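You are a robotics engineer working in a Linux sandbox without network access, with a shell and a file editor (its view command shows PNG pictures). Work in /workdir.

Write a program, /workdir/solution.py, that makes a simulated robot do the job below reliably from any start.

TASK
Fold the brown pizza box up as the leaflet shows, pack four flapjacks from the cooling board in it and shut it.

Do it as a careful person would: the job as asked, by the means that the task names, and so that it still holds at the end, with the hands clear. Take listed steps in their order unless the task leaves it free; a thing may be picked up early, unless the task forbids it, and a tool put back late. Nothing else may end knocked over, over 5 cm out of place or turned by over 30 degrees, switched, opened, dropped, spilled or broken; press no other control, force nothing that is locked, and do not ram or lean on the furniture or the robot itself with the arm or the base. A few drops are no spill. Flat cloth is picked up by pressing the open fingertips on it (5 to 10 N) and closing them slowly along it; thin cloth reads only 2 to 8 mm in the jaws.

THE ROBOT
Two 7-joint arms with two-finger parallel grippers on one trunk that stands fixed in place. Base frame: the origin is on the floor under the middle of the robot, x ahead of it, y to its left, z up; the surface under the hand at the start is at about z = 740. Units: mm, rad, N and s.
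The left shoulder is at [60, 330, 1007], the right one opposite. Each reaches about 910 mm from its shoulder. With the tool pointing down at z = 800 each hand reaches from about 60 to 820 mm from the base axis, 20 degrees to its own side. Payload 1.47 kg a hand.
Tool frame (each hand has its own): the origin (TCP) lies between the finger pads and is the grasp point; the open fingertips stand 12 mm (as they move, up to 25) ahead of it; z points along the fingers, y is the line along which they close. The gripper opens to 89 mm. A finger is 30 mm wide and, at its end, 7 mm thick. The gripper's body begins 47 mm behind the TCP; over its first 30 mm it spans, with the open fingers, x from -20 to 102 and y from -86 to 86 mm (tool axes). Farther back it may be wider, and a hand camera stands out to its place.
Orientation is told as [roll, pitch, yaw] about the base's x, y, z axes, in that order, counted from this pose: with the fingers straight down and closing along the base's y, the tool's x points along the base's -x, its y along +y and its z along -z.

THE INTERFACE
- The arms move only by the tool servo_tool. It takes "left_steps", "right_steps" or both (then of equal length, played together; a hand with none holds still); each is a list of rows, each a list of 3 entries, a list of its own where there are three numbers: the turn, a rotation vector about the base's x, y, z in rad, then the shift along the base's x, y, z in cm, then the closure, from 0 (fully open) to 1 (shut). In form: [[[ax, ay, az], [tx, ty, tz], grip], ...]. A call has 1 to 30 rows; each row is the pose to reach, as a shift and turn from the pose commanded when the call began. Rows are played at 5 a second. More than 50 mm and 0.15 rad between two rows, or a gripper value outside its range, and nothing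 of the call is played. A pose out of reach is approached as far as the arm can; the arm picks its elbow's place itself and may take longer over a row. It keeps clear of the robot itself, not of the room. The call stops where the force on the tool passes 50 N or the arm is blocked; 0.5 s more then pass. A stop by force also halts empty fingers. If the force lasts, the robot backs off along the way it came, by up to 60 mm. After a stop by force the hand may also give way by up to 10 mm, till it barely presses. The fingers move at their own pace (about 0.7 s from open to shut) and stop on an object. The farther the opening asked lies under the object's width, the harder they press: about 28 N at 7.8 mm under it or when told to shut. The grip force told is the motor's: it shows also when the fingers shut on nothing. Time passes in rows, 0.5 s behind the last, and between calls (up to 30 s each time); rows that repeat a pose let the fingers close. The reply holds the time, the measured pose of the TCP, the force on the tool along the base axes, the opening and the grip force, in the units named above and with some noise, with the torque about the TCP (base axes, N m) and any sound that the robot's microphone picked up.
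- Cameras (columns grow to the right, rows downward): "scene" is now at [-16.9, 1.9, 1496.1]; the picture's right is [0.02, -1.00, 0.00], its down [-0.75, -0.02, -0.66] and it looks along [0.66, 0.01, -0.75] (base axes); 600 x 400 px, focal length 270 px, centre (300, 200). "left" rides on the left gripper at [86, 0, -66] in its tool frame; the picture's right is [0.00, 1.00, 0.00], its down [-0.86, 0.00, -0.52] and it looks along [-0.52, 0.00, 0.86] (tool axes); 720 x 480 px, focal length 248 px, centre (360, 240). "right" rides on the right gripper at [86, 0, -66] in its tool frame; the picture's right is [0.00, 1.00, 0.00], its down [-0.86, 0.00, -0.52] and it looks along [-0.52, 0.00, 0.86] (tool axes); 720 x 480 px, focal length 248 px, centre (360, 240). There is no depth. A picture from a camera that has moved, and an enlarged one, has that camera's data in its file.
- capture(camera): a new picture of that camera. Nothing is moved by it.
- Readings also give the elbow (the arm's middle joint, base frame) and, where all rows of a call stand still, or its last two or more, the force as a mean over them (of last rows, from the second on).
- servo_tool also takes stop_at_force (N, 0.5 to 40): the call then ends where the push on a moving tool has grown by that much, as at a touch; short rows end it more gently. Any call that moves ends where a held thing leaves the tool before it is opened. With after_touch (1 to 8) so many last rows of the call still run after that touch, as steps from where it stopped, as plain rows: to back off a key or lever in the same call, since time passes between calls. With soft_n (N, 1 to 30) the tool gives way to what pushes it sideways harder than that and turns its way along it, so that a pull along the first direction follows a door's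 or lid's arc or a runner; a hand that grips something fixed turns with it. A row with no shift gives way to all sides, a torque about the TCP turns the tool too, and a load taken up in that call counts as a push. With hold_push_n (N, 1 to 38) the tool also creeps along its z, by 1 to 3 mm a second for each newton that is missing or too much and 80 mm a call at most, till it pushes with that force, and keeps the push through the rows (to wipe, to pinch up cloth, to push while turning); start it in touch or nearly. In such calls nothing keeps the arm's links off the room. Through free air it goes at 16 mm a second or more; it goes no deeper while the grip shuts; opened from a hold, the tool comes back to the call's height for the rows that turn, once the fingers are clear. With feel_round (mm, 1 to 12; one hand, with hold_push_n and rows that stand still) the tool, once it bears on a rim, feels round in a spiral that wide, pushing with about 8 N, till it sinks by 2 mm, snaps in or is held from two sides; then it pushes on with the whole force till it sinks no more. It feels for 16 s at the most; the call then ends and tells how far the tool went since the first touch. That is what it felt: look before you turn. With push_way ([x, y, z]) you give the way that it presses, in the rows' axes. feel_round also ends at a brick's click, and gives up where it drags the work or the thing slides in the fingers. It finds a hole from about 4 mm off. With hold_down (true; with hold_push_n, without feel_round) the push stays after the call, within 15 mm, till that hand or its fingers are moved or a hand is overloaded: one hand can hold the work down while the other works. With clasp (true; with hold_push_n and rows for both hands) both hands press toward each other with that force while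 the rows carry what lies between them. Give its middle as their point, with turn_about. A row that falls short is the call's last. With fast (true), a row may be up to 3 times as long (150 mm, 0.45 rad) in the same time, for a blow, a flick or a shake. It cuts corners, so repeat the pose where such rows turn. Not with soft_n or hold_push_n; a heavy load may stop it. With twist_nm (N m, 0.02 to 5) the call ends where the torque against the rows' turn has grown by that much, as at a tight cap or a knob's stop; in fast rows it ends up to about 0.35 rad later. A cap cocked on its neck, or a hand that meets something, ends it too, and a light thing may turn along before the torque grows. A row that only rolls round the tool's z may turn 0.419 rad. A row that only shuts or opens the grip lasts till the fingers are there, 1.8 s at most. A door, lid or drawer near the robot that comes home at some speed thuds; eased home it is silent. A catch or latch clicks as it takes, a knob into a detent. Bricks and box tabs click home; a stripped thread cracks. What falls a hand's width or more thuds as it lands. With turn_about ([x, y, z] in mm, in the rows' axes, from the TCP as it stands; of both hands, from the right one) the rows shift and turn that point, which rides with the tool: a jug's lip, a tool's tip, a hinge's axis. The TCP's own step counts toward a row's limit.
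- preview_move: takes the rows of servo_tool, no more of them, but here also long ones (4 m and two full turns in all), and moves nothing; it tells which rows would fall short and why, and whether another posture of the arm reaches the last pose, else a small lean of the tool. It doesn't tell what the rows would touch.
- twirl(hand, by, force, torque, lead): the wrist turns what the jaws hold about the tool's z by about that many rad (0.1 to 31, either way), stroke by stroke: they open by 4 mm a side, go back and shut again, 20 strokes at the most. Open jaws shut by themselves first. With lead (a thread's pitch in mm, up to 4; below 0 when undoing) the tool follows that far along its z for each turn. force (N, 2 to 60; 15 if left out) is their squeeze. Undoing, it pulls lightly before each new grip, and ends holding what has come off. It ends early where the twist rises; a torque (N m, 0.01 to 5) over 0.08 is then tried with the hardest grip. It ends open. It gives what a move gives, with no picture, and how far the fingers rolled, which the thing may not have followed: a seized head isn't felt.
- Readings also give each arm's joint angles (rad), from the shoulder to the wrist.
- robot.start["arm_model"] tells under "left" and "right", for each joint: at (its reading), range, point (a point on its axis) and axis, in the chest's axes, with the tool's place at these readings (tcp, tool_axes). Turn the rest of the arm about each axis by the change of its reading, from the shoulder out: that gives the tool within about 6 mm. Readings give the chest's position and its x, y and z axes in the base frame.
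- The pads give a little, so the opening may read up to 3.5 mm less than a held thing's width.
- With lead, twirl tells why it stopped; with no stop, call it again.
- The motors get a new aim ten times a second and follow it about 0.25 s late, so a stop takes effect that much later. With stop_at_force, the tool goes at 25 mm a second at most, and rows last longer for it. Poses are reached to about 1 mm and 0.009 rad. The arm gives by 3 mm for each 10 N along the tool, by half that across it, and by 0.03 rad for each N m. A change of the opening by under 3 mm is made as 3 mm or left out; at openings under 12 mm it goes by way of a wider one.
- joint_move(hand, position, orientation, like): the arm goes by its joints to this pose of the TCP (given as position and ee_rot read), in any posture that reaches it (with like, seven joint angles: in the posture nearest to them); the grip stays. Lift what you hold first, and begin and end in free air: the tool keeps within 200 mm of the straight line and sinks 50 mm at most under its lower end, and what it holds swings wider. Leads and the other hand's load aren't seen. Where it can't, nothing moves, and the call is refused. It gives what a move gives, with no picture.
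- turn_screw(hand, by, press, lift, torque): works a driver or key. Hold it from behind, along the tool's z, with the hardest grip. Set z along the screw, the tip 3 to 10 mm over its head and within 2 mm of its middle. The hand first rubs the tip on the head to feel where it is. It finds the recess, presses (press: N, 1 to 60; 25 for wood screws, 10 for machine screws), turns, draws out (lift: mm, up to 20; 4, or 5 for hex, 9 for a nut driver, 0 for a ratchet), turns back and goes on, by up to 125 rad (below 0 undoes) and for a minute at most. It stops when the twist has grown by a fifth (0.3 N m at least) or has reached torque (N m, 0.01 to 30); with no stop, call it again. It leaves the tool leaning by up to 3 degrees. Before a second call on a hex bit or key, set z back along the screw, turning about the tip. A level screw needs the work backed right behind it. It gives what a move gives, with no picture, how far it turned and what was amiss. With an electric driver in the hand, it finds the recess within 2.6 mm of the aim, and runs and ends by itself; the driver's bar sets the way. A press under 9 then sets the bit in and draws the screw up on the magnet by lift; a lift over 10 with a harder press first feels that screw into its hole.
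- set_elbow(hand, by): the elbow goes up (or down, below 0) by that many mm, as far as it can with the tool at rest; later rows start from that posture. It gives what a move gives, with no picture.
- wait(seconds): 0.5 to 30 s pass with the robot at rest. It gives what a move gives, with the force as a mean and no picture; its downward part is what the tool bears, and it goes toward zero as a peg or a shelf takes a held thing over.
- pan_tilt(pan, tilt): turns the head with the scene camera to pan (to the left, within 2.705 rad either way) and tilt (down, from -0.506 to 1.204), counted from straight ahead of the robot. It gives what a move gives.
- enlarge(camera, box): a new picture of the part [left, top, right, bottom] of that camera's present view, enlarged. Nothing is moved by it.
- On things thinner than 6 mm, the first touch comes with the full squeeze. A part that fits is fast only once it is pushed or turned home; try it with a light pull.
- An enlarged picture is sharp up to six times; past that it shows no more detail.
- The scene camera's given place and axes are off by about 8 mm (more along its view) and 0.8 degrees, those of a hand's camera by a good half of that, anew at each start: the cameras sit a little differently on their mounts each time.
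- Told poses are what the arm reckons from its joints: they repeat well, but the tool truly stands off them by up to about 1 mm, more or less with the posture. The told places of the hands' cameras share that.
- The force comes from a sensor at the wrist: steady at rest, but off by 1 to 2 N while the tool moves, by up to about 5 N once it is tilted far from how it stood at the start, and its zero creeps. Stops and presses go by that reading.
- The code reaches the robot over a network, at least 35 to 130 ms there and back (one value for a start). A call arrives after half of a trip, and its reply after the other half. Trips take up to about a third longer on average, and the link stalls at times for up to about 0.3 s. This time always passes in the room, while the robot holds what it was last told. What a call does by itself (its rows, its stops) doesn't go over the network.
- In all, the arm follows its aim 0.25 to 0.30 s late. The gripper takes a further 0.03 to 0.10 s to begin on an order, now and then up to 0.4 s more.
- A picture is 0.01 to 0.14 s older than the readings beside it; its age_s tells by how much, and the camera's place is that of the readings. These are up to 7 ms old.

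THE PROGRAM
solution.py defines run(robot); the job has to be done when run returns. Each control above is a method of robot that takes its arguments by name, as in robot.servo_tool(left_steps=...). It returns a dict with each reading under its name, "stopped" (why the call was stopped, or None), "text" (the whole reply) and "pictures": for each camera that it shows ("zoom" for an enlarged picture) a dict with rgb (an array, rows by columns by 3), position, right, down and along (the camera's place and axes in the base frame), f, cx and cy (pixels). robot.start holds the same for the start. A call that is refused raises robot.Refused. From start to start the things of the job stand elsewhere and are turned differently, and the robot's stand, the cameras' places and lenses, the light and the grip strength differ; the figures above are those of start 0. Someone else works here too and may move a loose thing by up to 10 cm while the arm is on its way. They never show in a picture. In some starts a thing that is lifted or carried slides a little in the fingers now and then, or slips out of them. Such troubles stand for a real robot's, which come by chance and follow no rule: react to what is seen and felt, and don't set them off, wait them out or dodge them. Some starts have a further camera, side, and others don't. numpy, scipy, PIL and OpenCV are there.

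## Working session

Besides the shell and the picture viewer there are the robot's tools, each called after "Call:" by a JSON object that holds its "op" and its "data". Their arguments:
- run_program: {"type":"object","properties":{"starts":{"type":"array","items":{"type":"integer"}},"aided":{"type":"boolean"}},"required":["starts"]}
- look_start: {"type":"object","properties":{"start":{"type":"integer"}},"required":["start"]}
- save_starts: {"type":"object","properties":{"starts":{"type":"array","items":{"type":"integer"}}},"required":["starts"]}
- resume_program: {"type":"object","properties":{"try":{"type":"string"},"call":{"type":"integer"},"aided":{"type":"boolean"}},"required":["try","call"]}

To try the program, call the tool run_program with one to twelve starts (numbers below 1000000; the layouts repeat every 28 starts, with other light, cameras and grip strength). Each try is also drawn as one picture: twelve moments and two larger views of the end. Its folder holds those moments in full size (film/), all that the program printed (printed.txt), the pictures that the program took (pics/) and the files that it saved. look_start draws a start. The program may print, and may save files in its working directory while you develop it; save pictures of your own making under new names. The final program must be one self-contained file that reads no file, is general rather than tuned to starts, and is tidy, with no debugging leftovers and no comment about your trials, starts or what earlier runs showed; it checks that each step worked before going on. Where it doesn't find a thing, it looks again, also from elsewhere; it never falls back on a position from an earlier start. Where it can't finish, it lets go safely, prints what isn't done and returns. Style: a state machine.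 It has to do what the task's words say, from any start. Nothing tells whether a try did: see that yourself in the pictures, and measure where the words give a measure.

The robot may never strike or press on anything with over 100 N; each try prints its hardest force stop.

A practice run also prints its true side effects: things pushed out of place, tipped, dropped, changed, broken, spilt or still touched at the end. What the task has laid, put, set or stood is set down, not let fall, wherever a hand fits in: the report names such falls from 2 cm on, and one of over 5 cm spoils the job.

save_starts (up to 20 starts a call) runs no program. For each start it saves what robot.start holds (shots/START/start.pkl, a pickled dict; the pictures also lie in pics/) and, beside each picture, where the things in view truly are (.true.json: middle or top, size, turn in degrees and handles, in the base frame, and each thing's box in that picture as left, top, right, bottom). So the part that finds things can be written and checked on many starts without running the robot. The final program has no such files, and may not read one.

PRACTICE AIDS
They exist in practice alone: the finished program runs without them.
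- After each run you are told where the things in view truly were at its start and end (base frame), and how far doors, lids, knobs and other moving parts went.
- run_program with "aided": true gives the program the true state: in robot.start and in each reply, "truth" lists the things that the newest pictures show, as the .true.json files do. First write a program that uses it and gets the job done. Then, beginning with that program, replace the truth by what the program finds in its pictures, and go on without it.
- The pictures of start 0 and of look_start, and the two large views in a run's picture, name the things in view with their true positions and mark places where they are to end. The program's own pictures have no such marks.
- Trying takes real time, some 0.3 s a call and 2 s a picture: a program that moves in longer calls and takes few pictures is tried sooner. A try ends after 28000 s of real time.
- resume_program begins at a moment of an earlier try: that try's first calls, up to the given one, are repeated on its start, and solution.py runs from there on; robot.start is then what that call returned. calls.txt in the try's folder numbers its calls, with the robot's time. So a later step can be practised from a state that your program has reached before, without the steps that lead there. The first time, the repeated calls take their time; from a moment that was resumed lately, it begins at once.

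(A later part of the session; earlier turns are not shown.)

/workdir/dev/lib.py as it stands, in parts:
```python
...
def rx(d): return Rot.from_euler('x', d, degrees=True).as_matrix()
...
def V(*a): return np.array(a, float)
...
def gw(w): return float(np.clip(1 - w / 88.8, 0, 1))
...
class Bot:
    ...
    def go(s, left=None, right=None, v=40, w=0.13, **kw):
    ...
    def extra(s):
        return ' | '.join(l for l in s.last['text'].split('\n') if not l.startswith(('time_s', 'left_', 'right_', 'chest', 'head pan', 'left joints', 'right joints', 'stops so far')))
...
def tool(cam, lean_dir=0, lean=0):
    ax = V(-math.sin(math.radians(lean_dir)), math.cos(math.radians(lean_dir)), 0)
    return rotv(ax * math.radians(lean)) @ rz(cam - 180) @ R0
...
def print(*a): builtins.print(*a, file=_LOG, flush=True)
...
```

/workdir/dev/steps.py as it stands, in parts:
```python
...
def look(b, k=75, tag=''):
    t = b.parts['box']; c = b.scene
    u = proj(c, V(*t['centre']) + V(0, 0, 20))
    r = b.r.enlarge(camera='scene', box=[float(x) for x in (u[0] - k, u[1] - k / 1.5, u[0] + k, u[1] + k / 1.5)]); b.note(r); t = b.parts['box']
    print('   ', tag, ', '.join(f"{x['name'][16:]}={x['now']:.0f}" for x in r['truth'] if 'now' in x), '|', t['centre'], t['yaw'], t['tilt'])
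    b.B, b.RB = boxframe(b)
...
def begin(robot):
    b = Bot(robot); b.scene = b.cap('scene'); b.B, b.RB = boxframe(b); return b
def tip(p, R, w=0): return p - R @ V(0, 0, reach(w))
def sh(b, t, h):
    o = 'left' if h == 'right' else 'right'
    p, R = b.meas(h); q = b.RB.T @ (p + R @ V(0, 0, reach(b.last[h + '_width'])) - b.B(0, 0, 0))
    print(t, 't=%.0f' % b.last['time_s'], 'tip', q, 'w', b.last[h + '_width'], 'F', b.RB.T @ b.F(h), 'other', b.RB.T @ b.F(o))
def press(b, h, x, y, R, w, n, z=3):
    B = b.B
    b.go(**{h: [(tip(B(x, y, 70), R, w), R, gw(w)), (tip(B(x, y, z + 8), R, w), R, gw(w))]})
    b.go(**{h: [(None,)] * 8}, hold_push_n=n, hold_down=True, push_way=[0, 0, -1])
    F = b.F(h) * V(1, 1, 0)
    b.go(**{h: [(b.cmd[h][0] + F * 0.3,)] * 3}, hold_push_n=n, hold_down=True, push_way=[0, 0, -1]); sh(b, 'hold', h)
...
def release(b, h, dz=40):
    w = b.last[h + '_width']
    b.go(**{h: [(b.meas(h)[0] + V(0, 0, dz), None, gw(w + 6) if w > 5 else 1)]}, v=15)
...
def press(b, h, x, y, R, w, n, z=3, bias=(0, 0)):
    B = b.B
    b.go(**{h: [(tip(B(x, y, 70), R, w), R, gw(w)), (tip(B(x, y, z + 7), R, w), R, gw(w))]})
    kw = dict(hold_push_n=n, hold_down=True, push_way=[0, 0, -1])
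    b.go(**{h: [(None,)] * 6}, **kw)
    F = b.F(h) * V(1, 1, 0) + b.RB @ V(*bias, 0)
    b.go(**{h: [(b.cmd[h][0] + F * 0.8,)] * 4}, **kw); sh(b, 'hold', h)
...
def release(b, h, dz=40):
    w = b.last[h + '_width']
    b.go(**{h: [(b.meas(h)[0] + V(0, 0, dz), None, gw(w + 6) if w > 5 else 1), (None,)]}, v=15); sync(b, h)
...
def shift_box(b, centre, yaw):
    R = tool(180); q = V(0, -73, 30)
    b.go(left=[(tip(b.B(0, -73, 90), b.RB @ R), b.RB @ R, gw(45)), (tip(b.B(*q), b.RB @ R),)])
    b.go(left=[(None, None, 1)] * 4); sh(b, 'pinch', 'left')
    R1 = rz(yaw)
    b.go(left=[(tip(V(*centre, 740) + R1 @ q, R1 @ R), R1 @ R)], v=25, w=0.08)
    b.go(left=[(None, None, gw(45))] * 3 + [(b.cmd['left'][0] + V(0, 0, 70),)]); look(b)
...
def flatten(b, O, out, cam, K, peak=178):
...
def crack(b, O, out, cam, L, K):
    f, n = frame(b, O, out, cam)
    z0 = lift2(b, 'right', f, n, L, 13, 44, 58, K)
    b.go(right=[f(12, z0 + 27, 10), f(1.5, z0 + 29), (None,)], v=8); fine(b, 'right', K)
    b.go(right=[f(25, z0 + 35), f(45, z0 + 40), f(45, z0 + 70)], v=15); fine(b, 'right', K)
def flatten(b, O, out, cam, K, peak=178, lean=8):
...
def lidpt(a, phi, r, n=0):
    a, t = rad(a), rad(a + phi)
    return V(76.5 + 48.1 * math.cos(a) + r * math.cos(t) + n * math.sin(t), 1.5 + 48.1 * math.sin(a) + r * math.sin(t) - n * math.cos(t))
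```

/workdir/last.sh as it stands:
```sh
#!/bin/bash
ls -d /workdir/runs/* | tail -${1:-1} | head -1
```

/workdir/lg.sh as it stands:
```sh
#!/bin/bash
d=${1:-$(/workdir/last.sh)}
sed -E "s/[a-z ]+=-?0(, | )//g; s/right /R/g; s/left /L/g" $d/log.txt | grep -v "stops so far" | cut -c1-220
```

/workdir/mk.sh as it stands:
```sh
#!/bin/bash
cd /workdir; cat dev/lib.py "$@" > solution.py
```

```bash
cd /workdir; ./lg.sh; tail -1 $(./last.sh)/calls.txt
```

```text
hold t=362 tip [-21.5 -20.    8.6] w 0.0 F [ 1.   0.2 20. ] other [-0.3  0.3  0.2]
     inner wall=94, front wall=89, wall top=85, Lside=89, lid flap=99, Rside=89, Lback ear=80, Rback ear=81,Llid wing=96, Rlid wing=94 | [517.0, -24.0, 741.0] -177.0 0
pinch t=367 tip [  0.2 265.3  19.9] w 3.1 F [2.  0.6 0. ] other [ 0.8  0.3 19.9]
     lid flap=99, inner wall=94, front wall=89, wall top=85, Lside=89,Llid wing=96, Rlid wing=94, Rside=89, Lback ear=80, Rback ear=81,| [517.0, -24.0, 741.0] -177.0 0
20 t=369 tip [ -0.2 247.4  82.5] w 2.7 F [ 1.2 -0.1 -1.4] other [ 0.7  0.5 19.7]

     lid flap=96, inner wall=94, front wall=89, wall top=85, Lside=89, lid=10, Llid wing=96, Rlid wing=94, Rside=89, Lback ear=80, Rback ear=81, back wall=12 | [517.0, -24.0, 741.0] -177.0 0
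40 t=371 tip [  0.3 208.4 135.2] w 3.1 F [ 1.3 -3.  -4.6] other [ 0.9  0.6 19.9]

     lid flap=93, inner wall=94, front wall=89, wall top=85, Lside=89, lid=20, Llid wing=96, Rlid wing=94, Rside=89, Lback ear=81, Rback ear=81, back wall=25 | [517.0, -25.0, 742.0] -177.0 0
     inner wall=94, front wall=89, wall top=85, Lside=89, Rside=89, Lback ear=80, lid flap=96, Rback ear=82, back wall=3, lid=3, Llid wing=96, Rlid wing=94 | [517.0, -25.0, 741.0] -177.0 0
     lid flap=133, inner wall=94, front wall=89, wall top=85, Lside=89, lid=2, Rlid wing=94, Llid wing=96, Rside=89, Lback ear=80, Rback ear=82,| [517.0, -25.0, 741.0] -177.0 0
50 t=381 tip [  0.7 192.8 129. ] w 0.0 F [-2.4 -0.5  0.5] other [ 0.7  0.7 19.7]

     inner wall=94, front wall=89, wall top=85, Lside=89, Rside=89, lid flap=99, Lback ear=80, lid=3, Rback ear=82, Rlid wing=94, Llid wing=96, back wall=4 | [517.0, -25.0, 741.0] -177.0 0
90 t=384 tip [  1.1  83.5 174.6] w 0.0 F [-2.3 -0.6  0.3] other [ 0.7  0.5 19.7]

     inner wall=94, front wall=89, wall top=85, Lside=89, Rside=89, Lback ear=80, Rback ear=82, back wall=4, Rlid wing=94, Llid wing=96, lid=3 | [517.0, -25.0, 741.0] -177.0 0
lid30 t=388 tip [  0.3  19.9 162.2] w 0.0 F [-2.  -0.4  0.5] other [ 0.9  0.4 19.8]

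     inner wall=94, front wall=89, wall top=85, Lside=89, Rside=89, Lback ear=80, Rback ear=82, back wall=4, lid=3, Rlid wing=94, Llid wing=96 | [517.0, -25.0, 741.0] -177.0 0
     inner wall=94, front wall=89, wall top=85, Lside=89, Rside=89, lid flap=99, Lback ear=80, lid=3, Rback ear=82, Rlid wing=94, Llid wing=96, back wall=4 | [517.0, -25.0, 741.0] -177.0 0
sync L[ -5.9   3.3 -14.3]
     wall top=85, inner wall=94, front wall=89, Lside=89, lid flap=99, Rside=89, lid=3, Lback ear=80, Llid wing=96, Rlid wing=94, Rback ear=82, back wall=4 | [513.0, -23.0, 741.0] -177.0 0
256 392.3 s enlarge
```

```bash
cd /workdir; cat >> dev/steps.py <<'E'
def raise_lid(b):
    B, RB = b.B, b.RB
    R = tool(-90, 90, 45); O = V(0, 76.5, 1.5); q = V(75.5, 190, 18)
    def f(a, w, back=0):
        Q = rx(a); R1 = RB @ Q @ R; return tip(B(*(O + Q @ (q - O))), R1) - R1[:, 2] * back, R1, gw(w)
    b.go(right=[f(0, 30, 90)], w=0.14); b.go(right=[f(0, 30)], v=20)
    b.go(right=[f(0, 0)] * 4); sh(b, 'pinch', 'right'); look(b)
    for A in ((10, 20, 30), (45, 60), (75, 90)):
        b.go(right=[f(a, 0) for a in A] + [(None,)], v=15, w=0.08); sh(b, A[-1], 'right'); print(b.extra()); look(b)
    b.go(right=[(None,)] * 20)
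    b.go(right=[f(a, 0) for a in (75, 60, 48)] + [f(48, 30)] * 3 + [f(48, 30, 70)], v=20, w=0.1); look(b)
E
cat > dev/e16.py <<'E'
def run(robot):
    b = begin(robot)
    b.go(left=[(b.B(0, 100, 150), b.RB @ tool(-90, -90, 25), 1), (b.B(0, -20, 150),)])
    press(b, 'left', -30, -20, b.RB @ tool(-90, -90, 25), 0, 20); look(b)
    b.go(right=[(b.B(60, 280, 150), b.RB @ tool(-130))], w=0.14)
    raise_lid(b)
    release(b, 'left', 70); look(b)
    B, RB = b.B, b.RB
    R = RB @ tool(180, 0, 45)
    b.go(left=[(tip(B(90, -73, 100), R), R, gw(40)), (tip(B(48, -73, 30), R),)], w=0.14); b.go(left=[(None, None, 1)] * 4); sh(b, 'pinch', 'left'); look(b)
    B, RB = b.B, b.RB
    def g(a, phi, lam, r=125, n=8):
        R1 = RB @ tool(180, 90, lam); P = lidpt(a, phi, r, n); return tip(B(0, *P), R1), R1, 1
    b.go(right=[(tip(B(0, 280, 230), RB @ R), RB @ tool(180, 90, 30), 1), g(45, 0, 55, 190, 40), g(40, 0, 55, 125, 25)], w=0.14); look(b)
    for A in ((50, 70), (80, 90)):
        b.go(right=[g(a, 0, 55) for a in A] + [(None,)], v=20); sh(b, A[-1], 'right'); print(b.extra()); look(b)
    for A in ((15, 30), (45, 55)):
        b.go(right=[g(90, a, 55 - a / 2) for a in A] + [(None,)], v=20); sh(b, A[-1], 'right'); print(b.extra()); look(b)
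    b.go(left=[(None, None, gw(40))] * 3 + [(tip(B(130, -90, 110), R),)]); look(b)
    for a in (65, 72, 78, 84, 90, 93):
        b.go(right=[g(90, a, 55 - a / 2, n=4)] + [(None,)] * 2, v=10); sh(b, a, 'right'); print(b.extra()); look(b)
    b.go(right=[(None,)] * 25)
    b.go(right=[g(90, 80, 10)] + [(None,)] * 2, v=5); look(b)
    b.go(right=[g(90, 50, 20), (b.B(100, 200, 300),)], v=20); look(b)
E
./mk.sh dev/steps.py dev/e16.py
```

```text
(no output)
```

Call:
{"op": "resume_program", "data": {"try": "044_start6", "call": 228, "aided": true}}

```text
start 6: the program ran to its end; ended at 378 s after 16 calls; force stops 0; side effects: bake box is still touched; bake box right dust is still touched; picture: runs/046_start6/film.png
truly, at the start (base frame, mm): brown pizza box middle [524.0, -147.0, 741.0], turned -168.0 degrees; flapjack middle [707.0, 121.0, 759.0], turned -85.0 degrees; brown pizza box inside top [524.0, -149.0, 743.0], turned -168.0 degrees; flapjack middle [553.0, 125.0, 759.0], turned -89.0 degrees; flapjack middle [630.0, 147.0, 759.0], turned -95.0 degrees; flapjack middle [784.0, 143.0, 759.0], turned -93.0 degrees; brown pizza box right side middle [421.0, -168.0, 741.0], turned to -0.0 degrees (shut 90.0, open 0.0); brown pizza box right front ear middle [400.0, -68.0, 741.0], turned to -0.0 degrees (shut 90.0, open 0.0); brown pizza box right back ear middle [441.0, -266.0, 741.0], turned to 0.0 degrees (shut 90.0, open 0.0); brown pizza box front wall middle [504.0, -48.0, 741.0], turned to -0.0 degrees (shut 90.0, open 0.0); brown pizza box wall top middle [498.0, -21.0, 741.0], turned to -0.0 degrees (shut 90.0, open 0.0); brown pizza box back wall middle [544.0, -246.0, 741.0], turned to -0.0 degrees (shut 90.0,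 open 0.0); brown pizza box inner wall middle [493.0, 5.0, 741.0], turned to 0.0 degrees (shut 90.0, open 0.0); brown pizza box left side middle [628.0, -126.0, 741.0], turned to -0.0 degrees (shut 90.0, open 0.0); brown pizza box left front ear middle [607.0, -25.0, 741.0], turned to -0.0 degrees (shut 90.0, open 0.0); brown pizza box right lid wing middle [471.0, -361.0, 741.0], turned to 0.0 degrees (shut 90.0, open 0.0)
truly, at the end (base frame, mm): brown pizza box middle [519.0, -24.0, 742.0], turned -177.0 degrees; brown pizza box inside top [519.0, -25.0, 743.0], turned -177.0 degrees; flapjack middle [553.0, 125.0, 759.0], turned -89.0 degrees; flapjack middle [630.0, 147.0, 759.0], turned -95.0 degrees; brown pizza box right lid wing middle [447.0, -102.0, 865.0], turned to 91.2 degrees (shut 90.0, open 0.0); brown pizza box inner wall middle [515.0, 46.0, 766.0], turned to 93.9 degrees (shut 90.0, open 0.0); brown pizza box front wall middle [514.0, 53.0, 766.0], turned to 89.4 degrees (shut 90.0, open 0.0); brown pizza box wall top middle [514.0, 50.0, 790.0], turned to 85.2 degrees (shut 90.0, open 0.0); brown pizza box left side middle [601.0, -19.0, 766.0], turned to 88.8 degrees (shut 90.0, open 0.0); brown pizza box lid middle [524.0, -115.0, 860.0], turned to 1.9 degrees (shut 90.0, open 0.0); brown pizza box lid flap middle [524.0, -103.0, 930.0], turned to 99.3 degrees (shut 90.0, open 0.0); brown pizza box left back ear middle [578.0, -94.0, 766.0], turned to 88.9 degrees (shut 90.0, open 0.0); brown pizza box right back ear middle [468.0, -101.0, 766.0], turned to 88.9 degrees (shut 90.0, open 0.0); brown pizza box back wall middle [524.0, -104.0, 765.0], turned to 81.9 degrees (shut 90.0, open 0.0); brown pizza box right side middle [437.0, -29.0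, 766.0], turned to 88.9 degrees (shut 90.0, open 0.0); brown pizza box left lid wing middle [598.0, -93.0, 865.0], turned to 95.6 degrees (shut 90.0, open 0.0)
truly, parts that move: brown pizza box right side turns from 90 (shut) to 0 (open) degrees: -0 at the start, -0 to 89 on the way, 88.9 at the end; brown pizza box right front ear turns from 90 (shut) to 0 (open) degrees: -0 at the start, -0 to -0 on the way, -0 at the end; brown pizza box right back ear turns from 90 (shut) to 0 (open) degrees: 0 at the start, 0 to 88.9 on the way, 88.9 at the end; brown pizza box front wall turns from 90 (shut) to 0 (open) degrees: -0 at the start, -0 to 89.4 on the way, 89.4 at the end; brown pizza box wall top turns from 90 (shut) to 0 (open) degrees: -0 at the start, -0 to 85.2 on the way, 85.2 at the end; brown pizza box back wall turns from 90 (shut) to 0 (open) degrees: -0 at the start, -0 to 81.9 on the way, 81.9 at the end; brown pizza box inner wall turns from 90 (shut) to 0 (open) degrees: 0 at the start, 0 to 93.9 on the way, 93.9 at the end; brown pizza box left side turns from 90 (shut) to 0 (open) degrees: -0 at the start, -0 to 89 on the way, 88.8 at the end
```

```bash
cd /workdir; ./lg.sh; tail -1 $(./last.sh)/calls.txt
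```

```text
hold t=362 tip [-31.8 -19.6   8.6] w 0.0 F [ 1.4 -0.7 20.5] other [-0.2  0.2  0.2]
     inner wall=94, front wall=89, wall top=85, Lside=89, lid flap=99, Lback ear=80, Rside=89,Llid wing=96, Rback ear=81,Rlid wing=94 | [518.0, -25.0, 741.0] -177.0 0
pinch t=371 tip [ 76.8 190.2  17.5] w 3.1 F [0.4 0.7 0.5] other [ 1.1 -0.8 20.3]
     Rlid wing=90, inner wall=94, front wall=89, wall top=85, Lside=89,lid flap=99, Lback ear=80, Rside=89, Rback ear=81,Llid wing=96 | [518.0, -25.0, 741.0] -177.0 0
30 t=374 tip [ 77.1 167.5  70.9] w 2.7 F [ 0.3  2.2 -4.2] other [ 1.  -1.  20.9]

     Rlid wing=90, inner wall=94, front wall=89, wall top=85, Lside=89, lid=4, lid flap=99, Lback ear=81, Rside=89, Rback ear=82, back wall=26, Llid wing=96 | [518.0, -24.0, 742.0] -177.0 0
60 t=376 tip [ 76.7 120.5 107.4] w 3.1 F [ 3.1  1.8 -1.7] other [-0.4  0.3 19.9]

     Rlid wing=90, inner wall=94, front wall=89, wall top=85, Lside=89, lid=2, lid flap=99, Lback ear=87, Rback ear=87, Rside=89, back wall=59, Llid wing=96 | [518.0, -25.0, 741.0] -177.0 0
  off R[446.  -88.  874.9] [444.8 -71.6 872.3] Rhand out of reach, approached as far as the arm can: row 7 (row 7: the arm would meet the other arm; short by 7.0 mm and 0.052 rad) | the Lwrist leant on something, up to 1
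244 378.3 s servo_tool
```

```bash
cd /workdir; tail -1 runs/046_start6/log.txt; ls runs/046_start6/film
```

```text
  off right [446.  -88.  874.9] [444.8 -71.6 872.3] right hand out of reach, approached as far as the arm can: row 7 (row 7: the arm would meet the other arm; short by 7.0 mm and 0.052 rad) | the left wrist leant on something, up to 17 N
00_355s.png
01_355s.png
02_355s.png
03_355s.png
04_355s.png
05_355s.png
06_376s.png
07_376s.png
08_376s.png
09_376s.png
10_378s.png
11_378s.png
```

View /workdir/runs/046_start6/film.png

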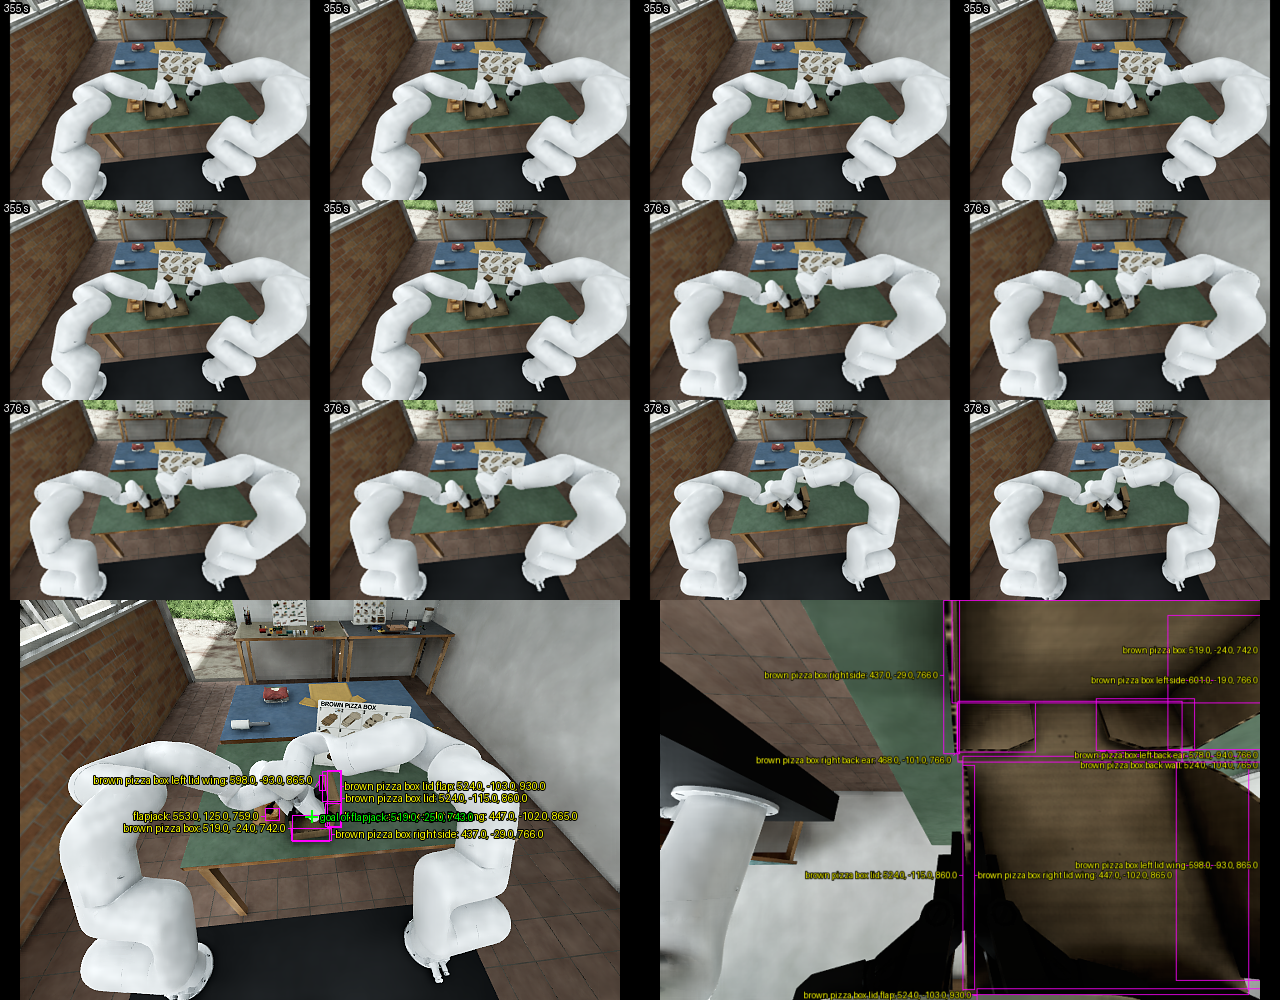

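```bash
cd /workdir; cat >> dev/steps.py <<'E'
def raise_lid(b):
    B, RB = b.B, b.RB
    R = tool(-90, 90, 45); O = V(0, 76.5, 1.5); q = V(75.5, 190, 18)
    def f(a, w, back=0):
        Q = rx(a); R1 = RB @ Q @ R; return tip(B(*(O + Q @ (q - O))), R1) - R1[:, 2] * back, R1, gw(w)
    b.go(right=[f(0, 30, 90)], w=0.14); b.go(right=[f(0, 30)], v=20)
    b.go(right=[f(0, 0)] * 4); sh(b, 'pinch', 'right')
    b.go(right=[f(a, 0) for a in (10, 20, 30, 45, 62)] + [(None,)] * 15, v=15, w=0.08); sh(b, 62, 'right'); print(b.extra()); look(b)
    b.go(right=[f(a, 0) for a in (50, 35)] + [f(35, 30)] * 3 + [f(35, 30, 70)], v=20, w=0.1); look(b)
E
python3 - <<'E'
s=open('dev/e16.py').read()
s=s.replace("g(45, 0, 55, 190, 40), g(40, 0, 55, 125, 25)]","g(35, 0, 60, 200, 20), g(20, 0, 65, 170, 20), g(22, 0, 65, 125, 15)]").replace("((50, 70), (80, 90))","((35, 50, 70), (80, 90))").replace("tip(B(0, 280, 230), RB @ R), RB @ tool(180, 90, 30), 1)","B(0, 300, 200), RB @ tool(180, 90, 30), 1)")
open('dev/e16.py','w').write(s)
E
./mk.sh dev/steps.py dev/e16.py
```

```text
(no output)
```

Call:
{"op": "resume_program", "data": {"try": "044_start6", "call": 228, "aided": true}}

```text
start 6: the program ran to its end; ended at 428 s after 49 calls; force stops 0; side effects: none; picture: runs/047_start6/film.png
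truly, at the start (base frame, mm): brown pizza box middle [524.0, -147.0, 741.0], turned -168.0 degrees; flapjack middle [707.0, 121.0, 759.0], turned -85.0 degrees; brown pizza box inside top [524.0, -149.0, 743.0], turned -168.0 degrees; flapjack middle [553.0, 125.0, 759.0], turned -89.0 degrees; flapjack middle [630.0, 147.0, 759.0], turned -95.0 degrees; flapjack middle [784.0, 143.0, 759.0], turned -93.0 degrees; brown pizza box right side middle [421.0, -168.0, 741.0], turned to -0.0 degrees (shut 90.0, open 0.0); brown pizza box right front ear middle [400.0, -68.0, 741.0], turned to -0.0 degrees (shut 90.0, open 0.0); brown pizza box right back ear middle [441.0, -266.0, 741.0], turned to 0.0 degrees (shut 90.0, open 0.0); brown pizza box front wall middle [504.0, -48.0, 741.0], turned to -0.0 degrees (shut 90.0, open 0.0); brown pizza box wall top middle [498.0, -21.0, 741.0], turned to -0.0 degrees (shut 90.0, open 0.0); brown pizza box back wall middle [544.0, -246.0, 741.0], turned to -0.0 degrees (shut 90.0, open 0.0); brown pizza box inner wall middle [493.0, 5.0, 741.0], turned to 0.0 degrees (shut 90.0, open 0.0); brown pizza box left side middle [628.0, -126.0, 741.0], turned to -0.0 degrees (shut 90.0, open 0.0); brown pizza box left front ear middle [607.0, -25.0, 741.0], turned to -0.0 degrees (shut 90.0, open 0.0); brown pizza box right lid wing middle [471.0, -361.0, 741.0], turned to 0.0 degrees (shut 90.0, open 0.0)
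truly, at the end (base frame, mm): brown pizza box middle [460.0, -9.0, 742.0], turned -159.0 degrees; flapjack middle [703.0, 129.0, 759.0], turned -89.0 degrees; brown pizza box inside top [460.0, -11.0, 743.0], turned -159.0 degrees; flapjack middle [550.0, 142.0, 759.0], turned -92.0 degrees; flapjack middle [628.0, 159.0, 759.0], turned -99.0 degrees; flapjack middle [782.0, 146.0, 759.0], turned -97.0 degrees; brown pizza box wall top middle [433.0, 59.0, 790.0], turned to 83.2 degrees (shut 90.0, open 0.0); brown pizza box front wall middle [432.0, 62.0, 766.0], turned to 89.4 degrees (shut 90.0, open 0.0); brown pizza box right side middle [384.0, -39.0, 766.0], turned to 89.4 degrees (shut 90.0, open 0.0); brown pizza box lid flap middle [476.0, -50.0, 906.0], turned to 99.1 degrees (shut 90.0, open 0.0); brown pizza box right lid wing middle [411.0, -99.0, 845.0], turned to 87.8 degrees (shut 90.0, open 0.0); brown pizza box lid middle [490.0, -87.0, 848.0], turned to 55.8 degrees (shut 90.0, open 0.0); brown pizza box right back ear middle [436.0, -99.0, 766.0], turned to 86.7 degrees (shut 90.0, open 0.0); brown pizza box left side middle [536.0, 20.0, 766.0], turned to 89.4 degrees (shut 90.0, open 0.0); brown pizza box left lid wing middle [554.0, -43.0, 845.0], turned to 95.4 degrees (shut 90.0, open 0.0); brown pizza box back wall middle [493.0, -95.0, 761.0], turned to 52.4 degrees (shut 90.0, open 0.0)
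truly, parts that move: brown pizza box right side turns from 90 (shut) to 0 (open) degrees: -0 at the start, -0 to 89.4 on the way, 89.4 at the end; brown pizza box right front ear turns from 90 (shut) to 0 (open) degrees: -0 at the start, -0 to -0 on the way, -0 at the end; brown pizza box right back ear turns from 90 (shut) to 0 (open) degrees: 0 at the start, 0 to 90 on the way, 86.7 at the end; brown pizza box front wall turns from 90 (shut) to 0 (open) degrees: -0 at the start, -0 to 89.8 on the way, 89.4 at the end; brown pizza box wall top turns from 90 (shut) to 0 (open) degrees: -0 at the start, -0 to 85.2 on the way, 83.2 at the end; brown pizza box back wall turns from 90 (shut) to 0 (open) degrees: -0 at the start, -0 to 90.5 on the way, 52.4 at the end; brown pizza box inner wall turns from 90 (shut) to 0 (open) degrees: 0 at the start, 0 to 96.1 on the way, 95.9 at the end; brown pizza box left side turns from 90 (shut) to 0 (open) degrees: -0 at the start, -0 to 89.4 on the way, 89.4 at the end
```

```bash
cd /workdir; ./lg.sh; tail -1 $(./last.sh)/calls.txt
```

```text
hold t=362 tip [-31.8 -19.4   8.5] w 0.0 F [ 1.2 -0.9 20.7] other [-0.3  0.4  0.1]
     inner wall=94, front wall=89, wall top=85, Lside=89, lid flap=99, Lback ear=80, Rside=89,Llid wing=96, Rback ear=81,Rlid wing=94 | [517.0, -25.0, 741.0] -177.0 0
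pinch t=370 tip [ 75.6 191.2  18.1] w 2.7 F [-0.5  0.8  0.6] other [ 0.9 -0.9 20.7]
62 t=378 tip [ 76.2 117.  109.2] w 2.7 F [ 3.2  2.1 -1. ] other [-0.1 -0.5 19.5]

     Rlid wing=90, inner wall=95, front wall=89, wall top=84, Lside=89, lid=3, lid flap=99, Lback ear=87, Rback ear=87, Rside=89, back wall=59, Llid wing=96 | [518.0, -24.0, 741.0] -177.0 0
     inner wall=95, front wall=89, wall top=84, Lside=89, Rlid wing=90, Lback ear=80, Rside=89, lid flap=99, back wall=23, Rback ear=82, lid=-1 | [518.0, -24.0, 741.0] -177.0 0
sync L[ -5.5   2.9 -14.1]
     wall top=84, inner wall=95, front wall=89, Lside=89, Rlid wing=90, lid flap=99, Lback ear=80, Rside=89, lid=-1, Rback ear=82, back wall=22 | [515.0, -23.0, 741.0] -177.0 0
pinch t=389 tip [ 46.4 -72.2  32.3] w 9.5 F [0.8 0.4 6.1] other [-0.7 -0.2  0. ]
     wall top=84, front wall=90, Rside=89, Rlid wing=90, lid flap=99, lid=-1, Rback ear=81, Lside=89, Llid wing=96, back wall=22 | [512.0, -24.0, 742.0] -177.0 0
     lid flap=99, wall top=84, front wall=90,Rside=89, Llid wing=96, Rlid wing=90, Rback ear=81, Lside=89, back wall=22 | [512.0, -24.0, 742.0] -177.0 0
70 t=397 tip [  0.5 143.8 161.2] w 0.0 F [-2.4 -0.1  0.1] other [ 0.6 -0.   5.8]

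     lid flap=99, wall top=84, front wall=90, lid=12, Rside=89, Llid wing=96, Rlid wing=90, Rback ear=87, Lside=89, back wall=60 | [512.0, -24.0, 743.0] -177.0 1
90 t=399 tip [ -0.1  85.2 174.5] w 0.0 F [-2.3  0.   0.3] other [ 0.1 -0.   5.2]

     lid flap=99, wall top=84, front wall=90, lid=13, Rside=89, Llid wing=96, Rlid wing=90, Rback ear=89, Lside=89, back wall=79 | [512.0, -24.0, 742.0] -177.0 1
30 t=400 tip [ -0.2  21.4 162.2] w 0.0 F [-1.7  0.8  0.6] other [ 0.6 -0.   5.9]

     lid flap=99, wall top=84, front wall=90, lid=26, Rside=89, Llid wing=96, Rlid wing=90, Rback ear=90, back wall=90, Lside=89 | [512.0, -24.0, 742.0] -177.0 0
55 t=402 tip [ -4.  -15.1 139.1] w 0.0 F [ 4.4 12.8 21.2] other [-1.2 -4.1  5.7]

     lid flap=99, wall top=84, lid=44, front wall=90, Rside=89, Rlid wing=90, Llid wing=96, Rback ear=90, back wall=90, Lside=89 | [516.0, -19.0, 742.0] -175.0 1
     lid=42, Llid wing=95, lid flap=99, wall top=83, Rlid wing=85, front wall=89, Lside=89, Lback ear=90, back wall=90, Rside=89 | [462.0, -10.0, 742.0] -158.0 0
65 t=408 tip [-51.8  -1.4 106.1] w 0.0 F [-1.   1.2  0.8] other [ 0.3 -0.1 -0.5]

     Llid wing=95, lid=56, lid flap=99, wall top=83, Lside=89, Rlid wing=86, Lback ear=90, front wall=89, inner wall=96, back wall=90 | [461.0, -10.0, 742.0] -158.0 0
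72 t=410 tip [-55.2  -6.3  91.7] w 0.0 F [-0.6  1.1  0.8] other [ 0.2 -0.2 -0.3]

     Llid wing=95, lid=64, lid flap=99, Lside=89, wall top=83, Lback ear=90, Rlid wing=87, front wall=89, back wall=90, Rside=89 | [461.0, -10.0, 741.0] -158.0 0
78 t=411 tip [-55.9 -10.4  79.7] w 0.0 F [-0.9  0.   1.2] other [ 0.6 -0.1 -0.2]

     Llid wing=95, lid=72, Lside=89, lid flap=99, wall top=83, Lback ear=90, front wall=89, Rlid wing=87, back wall=90, Rside=89 | [460.0, -9.0, 741.0] -159.0 0
84 t=413 tip [-57.5 -12.1  66.8] w 0.0 F [-1.   0.3  1.3] other [ 0.7 -0.1 -0.2]

     Llid wing=95, lid=80, Lside=89, lid flap=99, wall top=83, Lback ear=90, front wall=89, back wall=90, Rlid wing=87, Rside=89 | [460.0, -9.0, 741.0] -159.0 0
90 t=414 tip [-57.8 -13.9  54.1] w 0.0 F [-0.3  0.2  1.4] other [ 0.6 -0.1 -0.3]

     Llid wing=95, Lside=89, lid=88, lid flap=99, wall top=83, Lback ear=90, front wall=89, back wall=90, Rlid wing=88, Rside=89 | [460.0, -9.0, 741.0] -159.0 0
93 t=416 tip [-57.8 -13.6  47.7] w 0.0 F [-0.2  0.1  2.2] other [ 0.8 -0.2 -0.4]

     Llid wing=95, Lside=89, lid=92, wall top=83, lid flap=99, Lback ear=90, front wall=89, back wall=90, Rlid wing=88, Rside=89 | [460.0, -10.0, 741.0] -159.0 0
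     Llid wing=95, lid=78, Lside=89, lid flap=99, wall top=83, Lback ear=89, front wall=89, Rlid wing=88, back wall=86, Rside=89 | [460.0, -9.0, 742.0] -159.0 0
     wall top=83, front wall=89, Rside=89, lid flap=99, Rlid wing=88, lid=56, Rback ear=87, Lside=89, Llid wing=95, back wall=52 | [460.0, -9.0, 742.0] -159.0 0
277 428.4 s enlarge
```

```bash
cd /workdir; cat >> dev/steps.py <<'E'
def close_lid(b, a0, p0):
    B, RB = b.B, b.RB
    R = RB @ tool(180, -90, 50)
    b.go(left=[(tip(B(0, -110, 110), R), R, 1), (tip(B(0, -70, 62), R),)], w=0.14)
    b.go(left=[(None,)] * 6, hold_push_n=8, hold_down=True, push_way=[0, 0, -1]); sh(b, 'hold', 'left'); look(b)
    B, RB = b.B, b.RB
    def g(a, phi, lam, r=120, n=8):
        R1 = RB @ tool(180, 90, lam); P = lidpt(a, phi, r, n); return tip(B(0, *P), R1), R1, 1
    b.go(right=[g(a0, p0, 40, 190, 50), g(a0, p0, 40, 120, 30)], w=0.14); look(b)
    b.go(right=[g(a, p, 40) for a, p in zip(np.linspace(a0, 90, 4), np.linspace(p0, max(p0, 50), 4))] + [(None,)], v=20); sh(b, 'up', 'right'); print(b.extra()); look(b)
    release(b, 'left', 10); b.go(left=[(tip(B(0, -160, 100), R),)]); look(b)
    return g
E
cat > dev/e17.py <<'E'
def run(robot):
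    b = begin(robot)
    g = close_lid(b, 52, 50)
    for a in (70, 80, 90):
        b.go(right=[g(90, a, 55 - a / 2, n=4)] + [(None,)] * 2, v=10); sh(b, a, 'right'); print(b.extra()); look(b)
    for n in (3, 6, 10, 16, 24):
        b.go(right=[(None,)] * 8, hold_push_n=n, hold_down=True, push_way=[0, 0, -1]); sh(b, n, 'right'); print(b.extra()); look(b)
    for k in range(3):
        release(b, 'right', 10); sh(b, 'off', 'right'); print(b.extra()); look(b)
E
./mk.sh dev/steps.py dev/e17.py
```

```text
(no output)
```

Call:
{"op": "resume_program", "data": {"try": "047_start6", "call": 277, "aided": true}}

```text
start 6: the program ran to its end; ended at 465 s after 33 calls; force stops 0; side effects: bake box right dust is still touched; picture: runs/048_start6/film.png
truly, at the start (base frame, mm): brown pizza box middle [524.0, -147.0, 741.0], turned -168.0 degrees; flapjack middle [707.0, 121.0, 759.0], turned -85.0 degrees; brown pizza box inside top [524.0, -149.0, 743.0], turned -168.0 degrees; flapjack middle [553.0, 125.0, 759.0], turned -89.0 degrees; flapjack middle [630.0, 147.0, 759.0], turned -95.0 degrees; flapjack middle [784.0, 143.0, 759.0], turned -93.0 degrees; brown pizza box right side middle [421.0, -168.0, 741.0], turned to -0.0 degrees (shut 90.0, open 0.0); brown pizza box right front ear middle [400.0, -68.0, 741.0], turned to -0.0 degrees (shut 90.0, open 0.0); brown pizza box right back ear middle [441.0, -266.0, 741.0], turned to 0.0 degrees (shut 90.0, open 0.0); brown pizza box front wall middle [504.0, -48.0, 741.0], turned to -0.0 degrees (shut 90.0, open 0.0); brown pizza box wall top middle [498.0, -21.0, 741.0], turned to -0.0 degrees (shut 90.0, open 0.0); brown pizza box back wall middle [544.0, -246.0, 741.0],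 turned to -0.0 degrees (shut 90.0, open 0.0); brown pizza box inner wall middle [493.0, 5.0, 741.0], turned to 0.0 degrees (shut 90.0, open 0.0); brown pizza box left side middle [628.0, -126.0, 741.0], turned to -0.0 degrees (shut 90.0, open 0.0); brown pizza box left front ear middle [607.0, -25.0, 741.0], turned to -0.0 degrees (shut 90.0, open 0.0); brown pizza box right lid wing middle [471.0, -361.0, 741.0], turned to 0.0 degrees (shut 90.0, open 0.0)
truly, at the end (base frame, mm): brown pizza box middle [319.0, 144.0, 704.0], turned 160.0 degrees; flapjack middle [702.0, 145.0, 759.0], turned -96.0 degrees; brown pizza box inside top [318.0, 142.0, 705.0], turned 160.0 degrees; flapjack middle [551.0, 172.0, 759.0], turned -99.0 degrees; flapjack middle [631.0, 182.0, 759.0], turned -106.0 degrees; flapjack middle [783.0, 153.0, 759.0], turned -104.0 degrees; brown pizza box left side middle [361.0, 122.0, 776.0], turned to 89.5 degrees (shut 90.0, open 0.0); brown pizza box left back ear middle [327.0, 57.0, 745.0], turned to 86.9 degrees (shut 90.0, open 0.0); brown pizza box left lid wing middle [292.0, 65.0, 818.0], turned to 95.4 degrees (shut 90.0, open 0.0); brown pizza box wall top middle [301.0, 215.0, 753.0], turned to 84.3 degrees (shut 90.0, open 0.0); brown pizza box inner wall middle [316.0, 211.0, 735.0], turned to 94.8 degrees (shut 90.0, open 0.0); brown pizza box front wall middle [318.0, 218.0, 736.0], turned to 89.4 degrees (shut 90.0, open 0.0); brown pizza box back wall middle [289.0, 56.0, 703.0], turned to 54.0 degrees (shut 90.0, open 0.0); brown pizza box lid flap middle [202.0, 109.0, 817.0], turned to 99.1 degrees (shut 90.0, open 0.0); brown pizza box lid middle [233.0, 67.0, 768.0], turned to 57.3 degrees (shut 90.0, open 0.0);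 brown pizza box right back ear middle [250.0, 86.0, 673.0], turned to 87.2 degrees (shut 90.0, open 0.0)
truly, parts that move: brown pizza box right side turns from 90 (shut) to 0 (open) degrees: -0 at the start, -0 to 89.9 on the way, 89.9 at the end; brown pizza box right front ear turns from 90 (shut) to 0 (open) degrees: -0 at the start, -0 to 89.6 on the way, 89.6 at the end; brown pizza box right back ear turns from 90 (shut) to 0 (open) degrees: 0 at the start, 0 to 90 on the way, 87.2 at the end; brown pizza box front wall turns from 90 (shut) to 0 (open) degrees: -0 at the start, -0 to 89.8 on the way, 89.4 at the end; brown pizza box wall top turns from 90 (shut) to 0 (open) degrees: -0 at the start, -0 to 85.2 on the way, 84.3 at the end; brown pizza box back wall turns from 90 (shut) to 0 (open) degrees: -0 at the start, -0 to 90.5 on the way, 54 at the end; brown pizza box inner wall turns from 90 (shut) to 0 (open) degrees: 0 at the start, 0 to 95.9 on the way, 94.8 at the end; brown pizza box left side turns from 90 (shut) to 0 (open) degrees: -0 at the start, -0 to 89.5 on the way, 89.5 at the end
```

```bash
cd /workdir; ./lg.sh; tail -1 $(./last.sh)/calls.txt
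```

```text
hold t=434 tip [  0.2 -69.6  54.7] w 0.0 F [ 1.9 -0.1  8. ] other [-1.1  0.2  0.6]
     wall top=83, front wall=89, inner wall=96, Rfront ear=90, Lside=89, Rside=89, lid flap=99, Llid wing=95, lid=56, Rlid wing=88 | [460.0, -10.0, 741.0] -159.0 0
     wall top=83, front wall=89, inner wall=96, Rfront ear=90, lid flap=99, lid=56, Llid wing=95, Rlid wing=88, Lside=89, Rside=89 | [460.0, -10.0, 741.0] -159.0 0
up t=440 tip [ -0.3 -10.6 132.8] w 0.0 F [-1.8  0.1  0.2] other [1.2 0.6 3.1]

     Llid wing=95, Lside=90, wall top=84, inner wall=95, Lback ear=87, front wall=89, lid=59, lid flap=99, back wall=57, Rside=90 | [403.0, 82.0, 742.0] 166.0 0
sync L[  0.3  -0.7 -12.7]
     Llid wing=95, wall top=84, inner wall=95, front wall=89, lid=57, lid flap=99, Rside=90, Lback ear=87, Rlid wing=89, Lside=90 | [398.0, 91.0, 741.0] 164.0 0
70 t=446 tip [-66.1  51.2  94. ] w 0.0 F [-0.9 -0.5  0.3] other [ 0.7  0.5 -0.5]

     Llid wing=95, wall top=84, lid flap=99, inner wall=95, front wall=89, lid=60, Lback ear=87, Lside=90, Rlid wing=89, Rside=90 | [379.0, 119.0, 741.0] 165.0 0
80 t=448 tip [-87.5  70.   74.6] w 0.0 F [-0.8 -0.2  0.2] other [ 0.7  0.5 -0.4]

     Llid wing=95, wall top=84, lid flap=99, Lback ear=87, inner wall=95, front wall=89, lid=62, Lside=90, back wall=56, Rlid wing=89 | [375.0, 126.0, 742.0] 165.0 1
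90 t=449 tip [-91.8  73.9  53.5] w 0.0 F [-0.8 -0.3  0.1] other [ 0.5  0.5 -0.6]

     Llid wing=95, lid flap=99, Lback ear=87, wall top=84, lid=63, inner wall=95, front wall=89, Lside=90, back wall=57, Rlid wing=89 | [366.0, 139.0, 742.0] 166.0 0
3 t=452 tip [-101.9   85.9   46.8] w 0.0 F [-1.   0.   0.6] other [ 0.7  0.5 -0.5]

     Llid wing=95, lid flap=99, Lback ear=87, wall top=84, lid=64, inner wall=95, front wall=89, Lside=90, back wall=58, Rlid wing=89 | [364.0, 141.0, 742.0] 167.0 0
6 t=454 tip [-103.1   89.2   27.1] w 0.0 F [-0.7 -0.3  0.2] other [ 0.7  0.5 -0.7]

     Lside=90, Lback ear=87, Llid wing=95, wall top=84, inner wall=95, front wall=89, back wall=54, lid flap=99, lid=57, Rside=90 | [320.0, 144.0, 705.0] 159.0 43
10 t=456 tip [-156.9   60.7    0.1] w 0.0 F [ 2.4  5.1 13.2] other [ 0.7  0.6 -0.5]

     Lside=90, Lback ear=87, Llid wing=95, wall top=84, inner wall=95, front wall=89, back wall=54, lid flap=99, lid=57, Rback ear=87 | [320.0, 144.0, 705.0] 159.0 43
16 t=459 tip [-157.    60.7   -0. ] w 0.0 F [ 3.2  7.2 17.4] other [ 0.5  0.5 -0.6]

     Lside=90, Lback ear=87, Llid wing=95, wall top=84, inner wall=95, front wall=89, back wall=54, lid flap=99, lid=57, Rback ear=87 | [320.0, 144.0, 705.0] 159.0 43
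24 t=461 tip [-157.    60.7   -0. ] w 0.0 F [ 4.7 10.  23.6] other [ 0.4  0.7 -0.5]

     Lside=90, Lback ear=87, Llid wing=95, wall top=84, inner wall=95, front wall=89, back wall=54, lid flap=99, lid=57, Rback ear=87 | [320.0, 144.0, 705.0] 159.0 43
sync R[ 0.   0.  -9.9]
off t=462 tip [-157.    60.7    0.1] w 0.0 F [0.6 1.6 5.2] other [ 0.5  0.7 -0.6]

     Lside=90, Lback ear=87, Llid wing=95, wall top=84, inner wall=95, front wall=89, back wall=54, lid flap=99, lid=57, Rback ear=87 | [320.0, 144.0, 705.0] 160.0 43
sync R[-0.2  0.  -2. ]
off t=464 tip [-155.8   63.5    8.1] w 0.0 F [-0.7 -0.5  0. ] other [ 0.6  0.6 -0.5]

     Lside=90, Lback ear=87, Llid wing=95, wall top=84, inner wall=95, front wall=89, back wall=54, lid flap=99, lid=57, Rback ear=87 | [319.0, 144.0, 705.0] 160.0 43
off t=465 tip [-156.5   63.1   18.4] w 0.0 F [-0.7 -0.2  0. ] other [ 0.6  0.6 -0.6]

     Lside=90, Lback ear=87, Llid wing=95, wall top=84, inner wall=95, front wall=89, back wall=54, lid flap=99, lid=57, Rback ear=87 | [319.0, 144.0, 704.0] 160.0 43
310 464.8 s enlarge
```

```bash
cd /workdir
cat >> dev/steps.py <<'E'
def close_lid(b, a0, p0):
    B, RB = b.B, b.RB
    R = RB @ tool(0, 0, 38); p = tip(B(52, -73, 34), R)
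    b.go(left=[(p - R[:, 2] * 110, RB @ tool(-90), gw(36)), (p - R[:, 2] * 90, R), (p,)], w=0.14); b.go(left=[(None, None, 1)] * 4); sh(b, 'pinch', 'left'); look(b)
    B, RB = b.B, b.RB
    def g(a, phi, lam, r=120, n=8):
        R1 = RB @ tool(180, 90, lam); P = lidpt(a, phi, r, n); return tip(B(0, *P), R1), R1, 1
    b.go(right=[g(a0, p0, 40, 190, 50), g(a0, p0, 40, 120, 30)], w=0.14); look(b)
    b.go(right=[g(a, p, 40) for a, p in zip(np.linspace(a0, 90, 4), np.linspace(p0, max(p0, 55), 4))] + [(None,)], v=20); sh(b, 'up', 'right'); print(b.extra()); look(b)
    b.go(left=[(None, None, gw(20))] * 3 + [(p - R[:, 2] * 90,)], v=20); look(b)
    return g
E
./mk.sh dev/steps.py dev/e17.py
```

```text
(no output)
```

Call:
{"op": "resume_program", "data": {"try": "047_start6", "call": 277, "aided": true}}

```text
start 6: the program ran to its end; ended at 435 s after 2 calls; force stops 0; side effects: none; picture: runs/049_start6/film.png
truly, at the start (base frame, mm): brown pizza box middle [524.0, -147.0, 741.0], turned -168.0 degrees; flapjack middle [707.0, 121.0, 759.0], turned -85.0 degrees; brown pizza box inside top [524.0, -149.0, 743.0], turned -168.0 degrees; flapjack middle [553.0, 125.0, 759.0], turned -89.0 degrees; flapjack middle [630.0, 147.0, 759.0], turned -95.0 degrees; flapjack middle [784.0, 143.0, 759.0], turned -93.0 degrees; brown pizza box right side middle [421.0, -168.0, 741.0], turned to -0.0 degrees (shut 90.0, open 0.0); brown pizza box right front ear middle [400.0, -68.0, 741.0], turned to -0.0 degrees (shut 90.0, open 0.0); brown pizza box right back ear middle [441.0, -266.0, 741.0], turned to 0.0 degrees (shut 90.0, open 0.0); brown pizza box front wall middle [504.0, -48.0, 741.0], turned to -0.0 degrees (shut 90.0, open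 0.0); brown pizza box wall top middle [498.0, -21.0, 741.0], turned to -0.0 degrees (shut 90.0, open 0.0); brown pizza box back wall middle [544.0, -246.0, 741.0], turned to -0.0 degrees (shut 90.0, open 0.0); brown pizza box inner wall middle [493.0, 5.0, 741.0], turned to 0.0 degrees (shut 90.0, open 0.0); brown pizza box left side middle [628.0, -126.0, 741.0], turned to -0.0 degrees (shut 90.0, open 0.0); brown pizza box left front ear middle [607.0, -25.0, 741.0], turned to -0.0 degrees (shut 90.0, open 0.0); brown pizza box right lid wing middle [471.0, -361.0, 741.0], turned to 0.0 degrees (shut 90.0, open 0.0)
truly, at the end (base frame, mm): brown pizza box middle [460.0, -9.0, 742.0], turned -159.0 degrees; flapjack middle [703.0, 129.0, 759.0], turned -89.0 degrees; brown pizza box inside top [460.0, -11.0, 743.0], turned -159.0 degrees; flapjack middle [550.0, 142.0, 759.0], turned -92.0 degrees; flapjack middle [628.0, 159.0, 759.0], turned -99.0 degrees; flapjack middle [782.0, 146.0, 759.0], turned -97.0 degrees; brown pizza box right side middle [384.0, -39.0, 766.0], turned to 89.4 degrees (shut 90.0, open 0.0); brown pizza box right lid wing middle [411.0, -99.0, 845.0], turned to 87.8 degrees (shut 90.0, open 0.0); brown pizza box wall top middle [433.0, 59.0, 790.0], turned to 83.2 degrees (shut 90.0, open 0.0); brown pizza box inner wall middle [434.0, 55.0, 767.0], turned to 95.9 degrees (shut 90.0, open 0.0); brown pizza box front wall middle [432.0, 62.0, 766.0], turned to 89.4 degrees (shut 90.0, open 0.0); brown pizza box lid flap middle [476.0, -50.0, 906.0], turned to 99.1 degrees (shut 90.0, open 0.0); brown pizza box right back ear middle [436.0, -99.0, 766.0], turned to 86.7 degrees (shut 90.0, open 0.0); brown pizza box lid middle [490.0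, -87.0, 848.0], turned to 55.8 degrees (shut 90.0, open 0.0); brown pizza box back wall middle [493.0, -95.0, 761.0], turned to 52.4 degrees (shut 90.0, open 0.0); brown pizza box left side middle [536.0, 20.0, 766.0], turned to 89.4 degrees (shut 90.0, open 0.0)
truly, parts that move: brown pizza box right side turns from 90 (shut) to 0 (open) degrees: -0 at the start, -0 to 89.4 on the way, 89.4 at the end; brown pizza box right front ear turns from 90 (shut) to 0 (open) degrees: -0 at the start, -0 to -0 on the way, -0 at the end; brown pizza box right back ear turns from 90 (shut) to 0 (open) degrees: 0 at the start, 0 to 86.7 on the way, 86.7 at the end; brown pizza box front wall turns from 90 (shut) to 0 (open) degrees: -0 at the start, -0 to 89.4 on the way, 89.4 at the end; brown pizza box wall top turns from 90 (shut) to 0 (open) degrees: -0 at the start, -0 to 83.2 on the way, 83.2 at the end; brown pizza box back wall turns from 90 (shut) to 0 (open) degrees: -0 at the start, -0 to 52.4 on the way, 52.4 at the end; brown pizza box inner wall turns from 90 (shut) to 0 (open) degrees: 0 at the start, 0 to 95.9 on the way, 95.9 at the end; brown pizza box left side turns from 90 (shut) to 0 (open) degrees: -0 at the start, -0 to 89.4 on the way, 89.4 at the end
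```

```bash
cd /workdir; ./lg.sh; tail -1 $(./last.sh)/calls.txt
```

```text
  off L[314.   12.8 871.6] [371.2  35.1 793.3] Lhand out of reach, approached as far as the arm can: row 22 (row 22: the arm would meet the robot's body; short by 1.0 mm and 0.07 rad)
279 434.5 s servo_tool
```

```bash
cd /workdir; python3 - <<'E'
s=open('dev/e17.py').read()
s=s.replace("    g = close_lid","    b.go(left=[(b.B(60, -130, 150), b.RB @ tool(-90))], w=0.14); b.go(left=[(b.B(0, -90, 150), b.RB @ tool(180))], w=0.14)\n    shift_box(b, (530, -50), 185)\n    g = close_lid")
open('dev/e17.py','w').write(s)
E
./mk.sh dev/steps.py dev/e17.py
```

```text
(no output)
```

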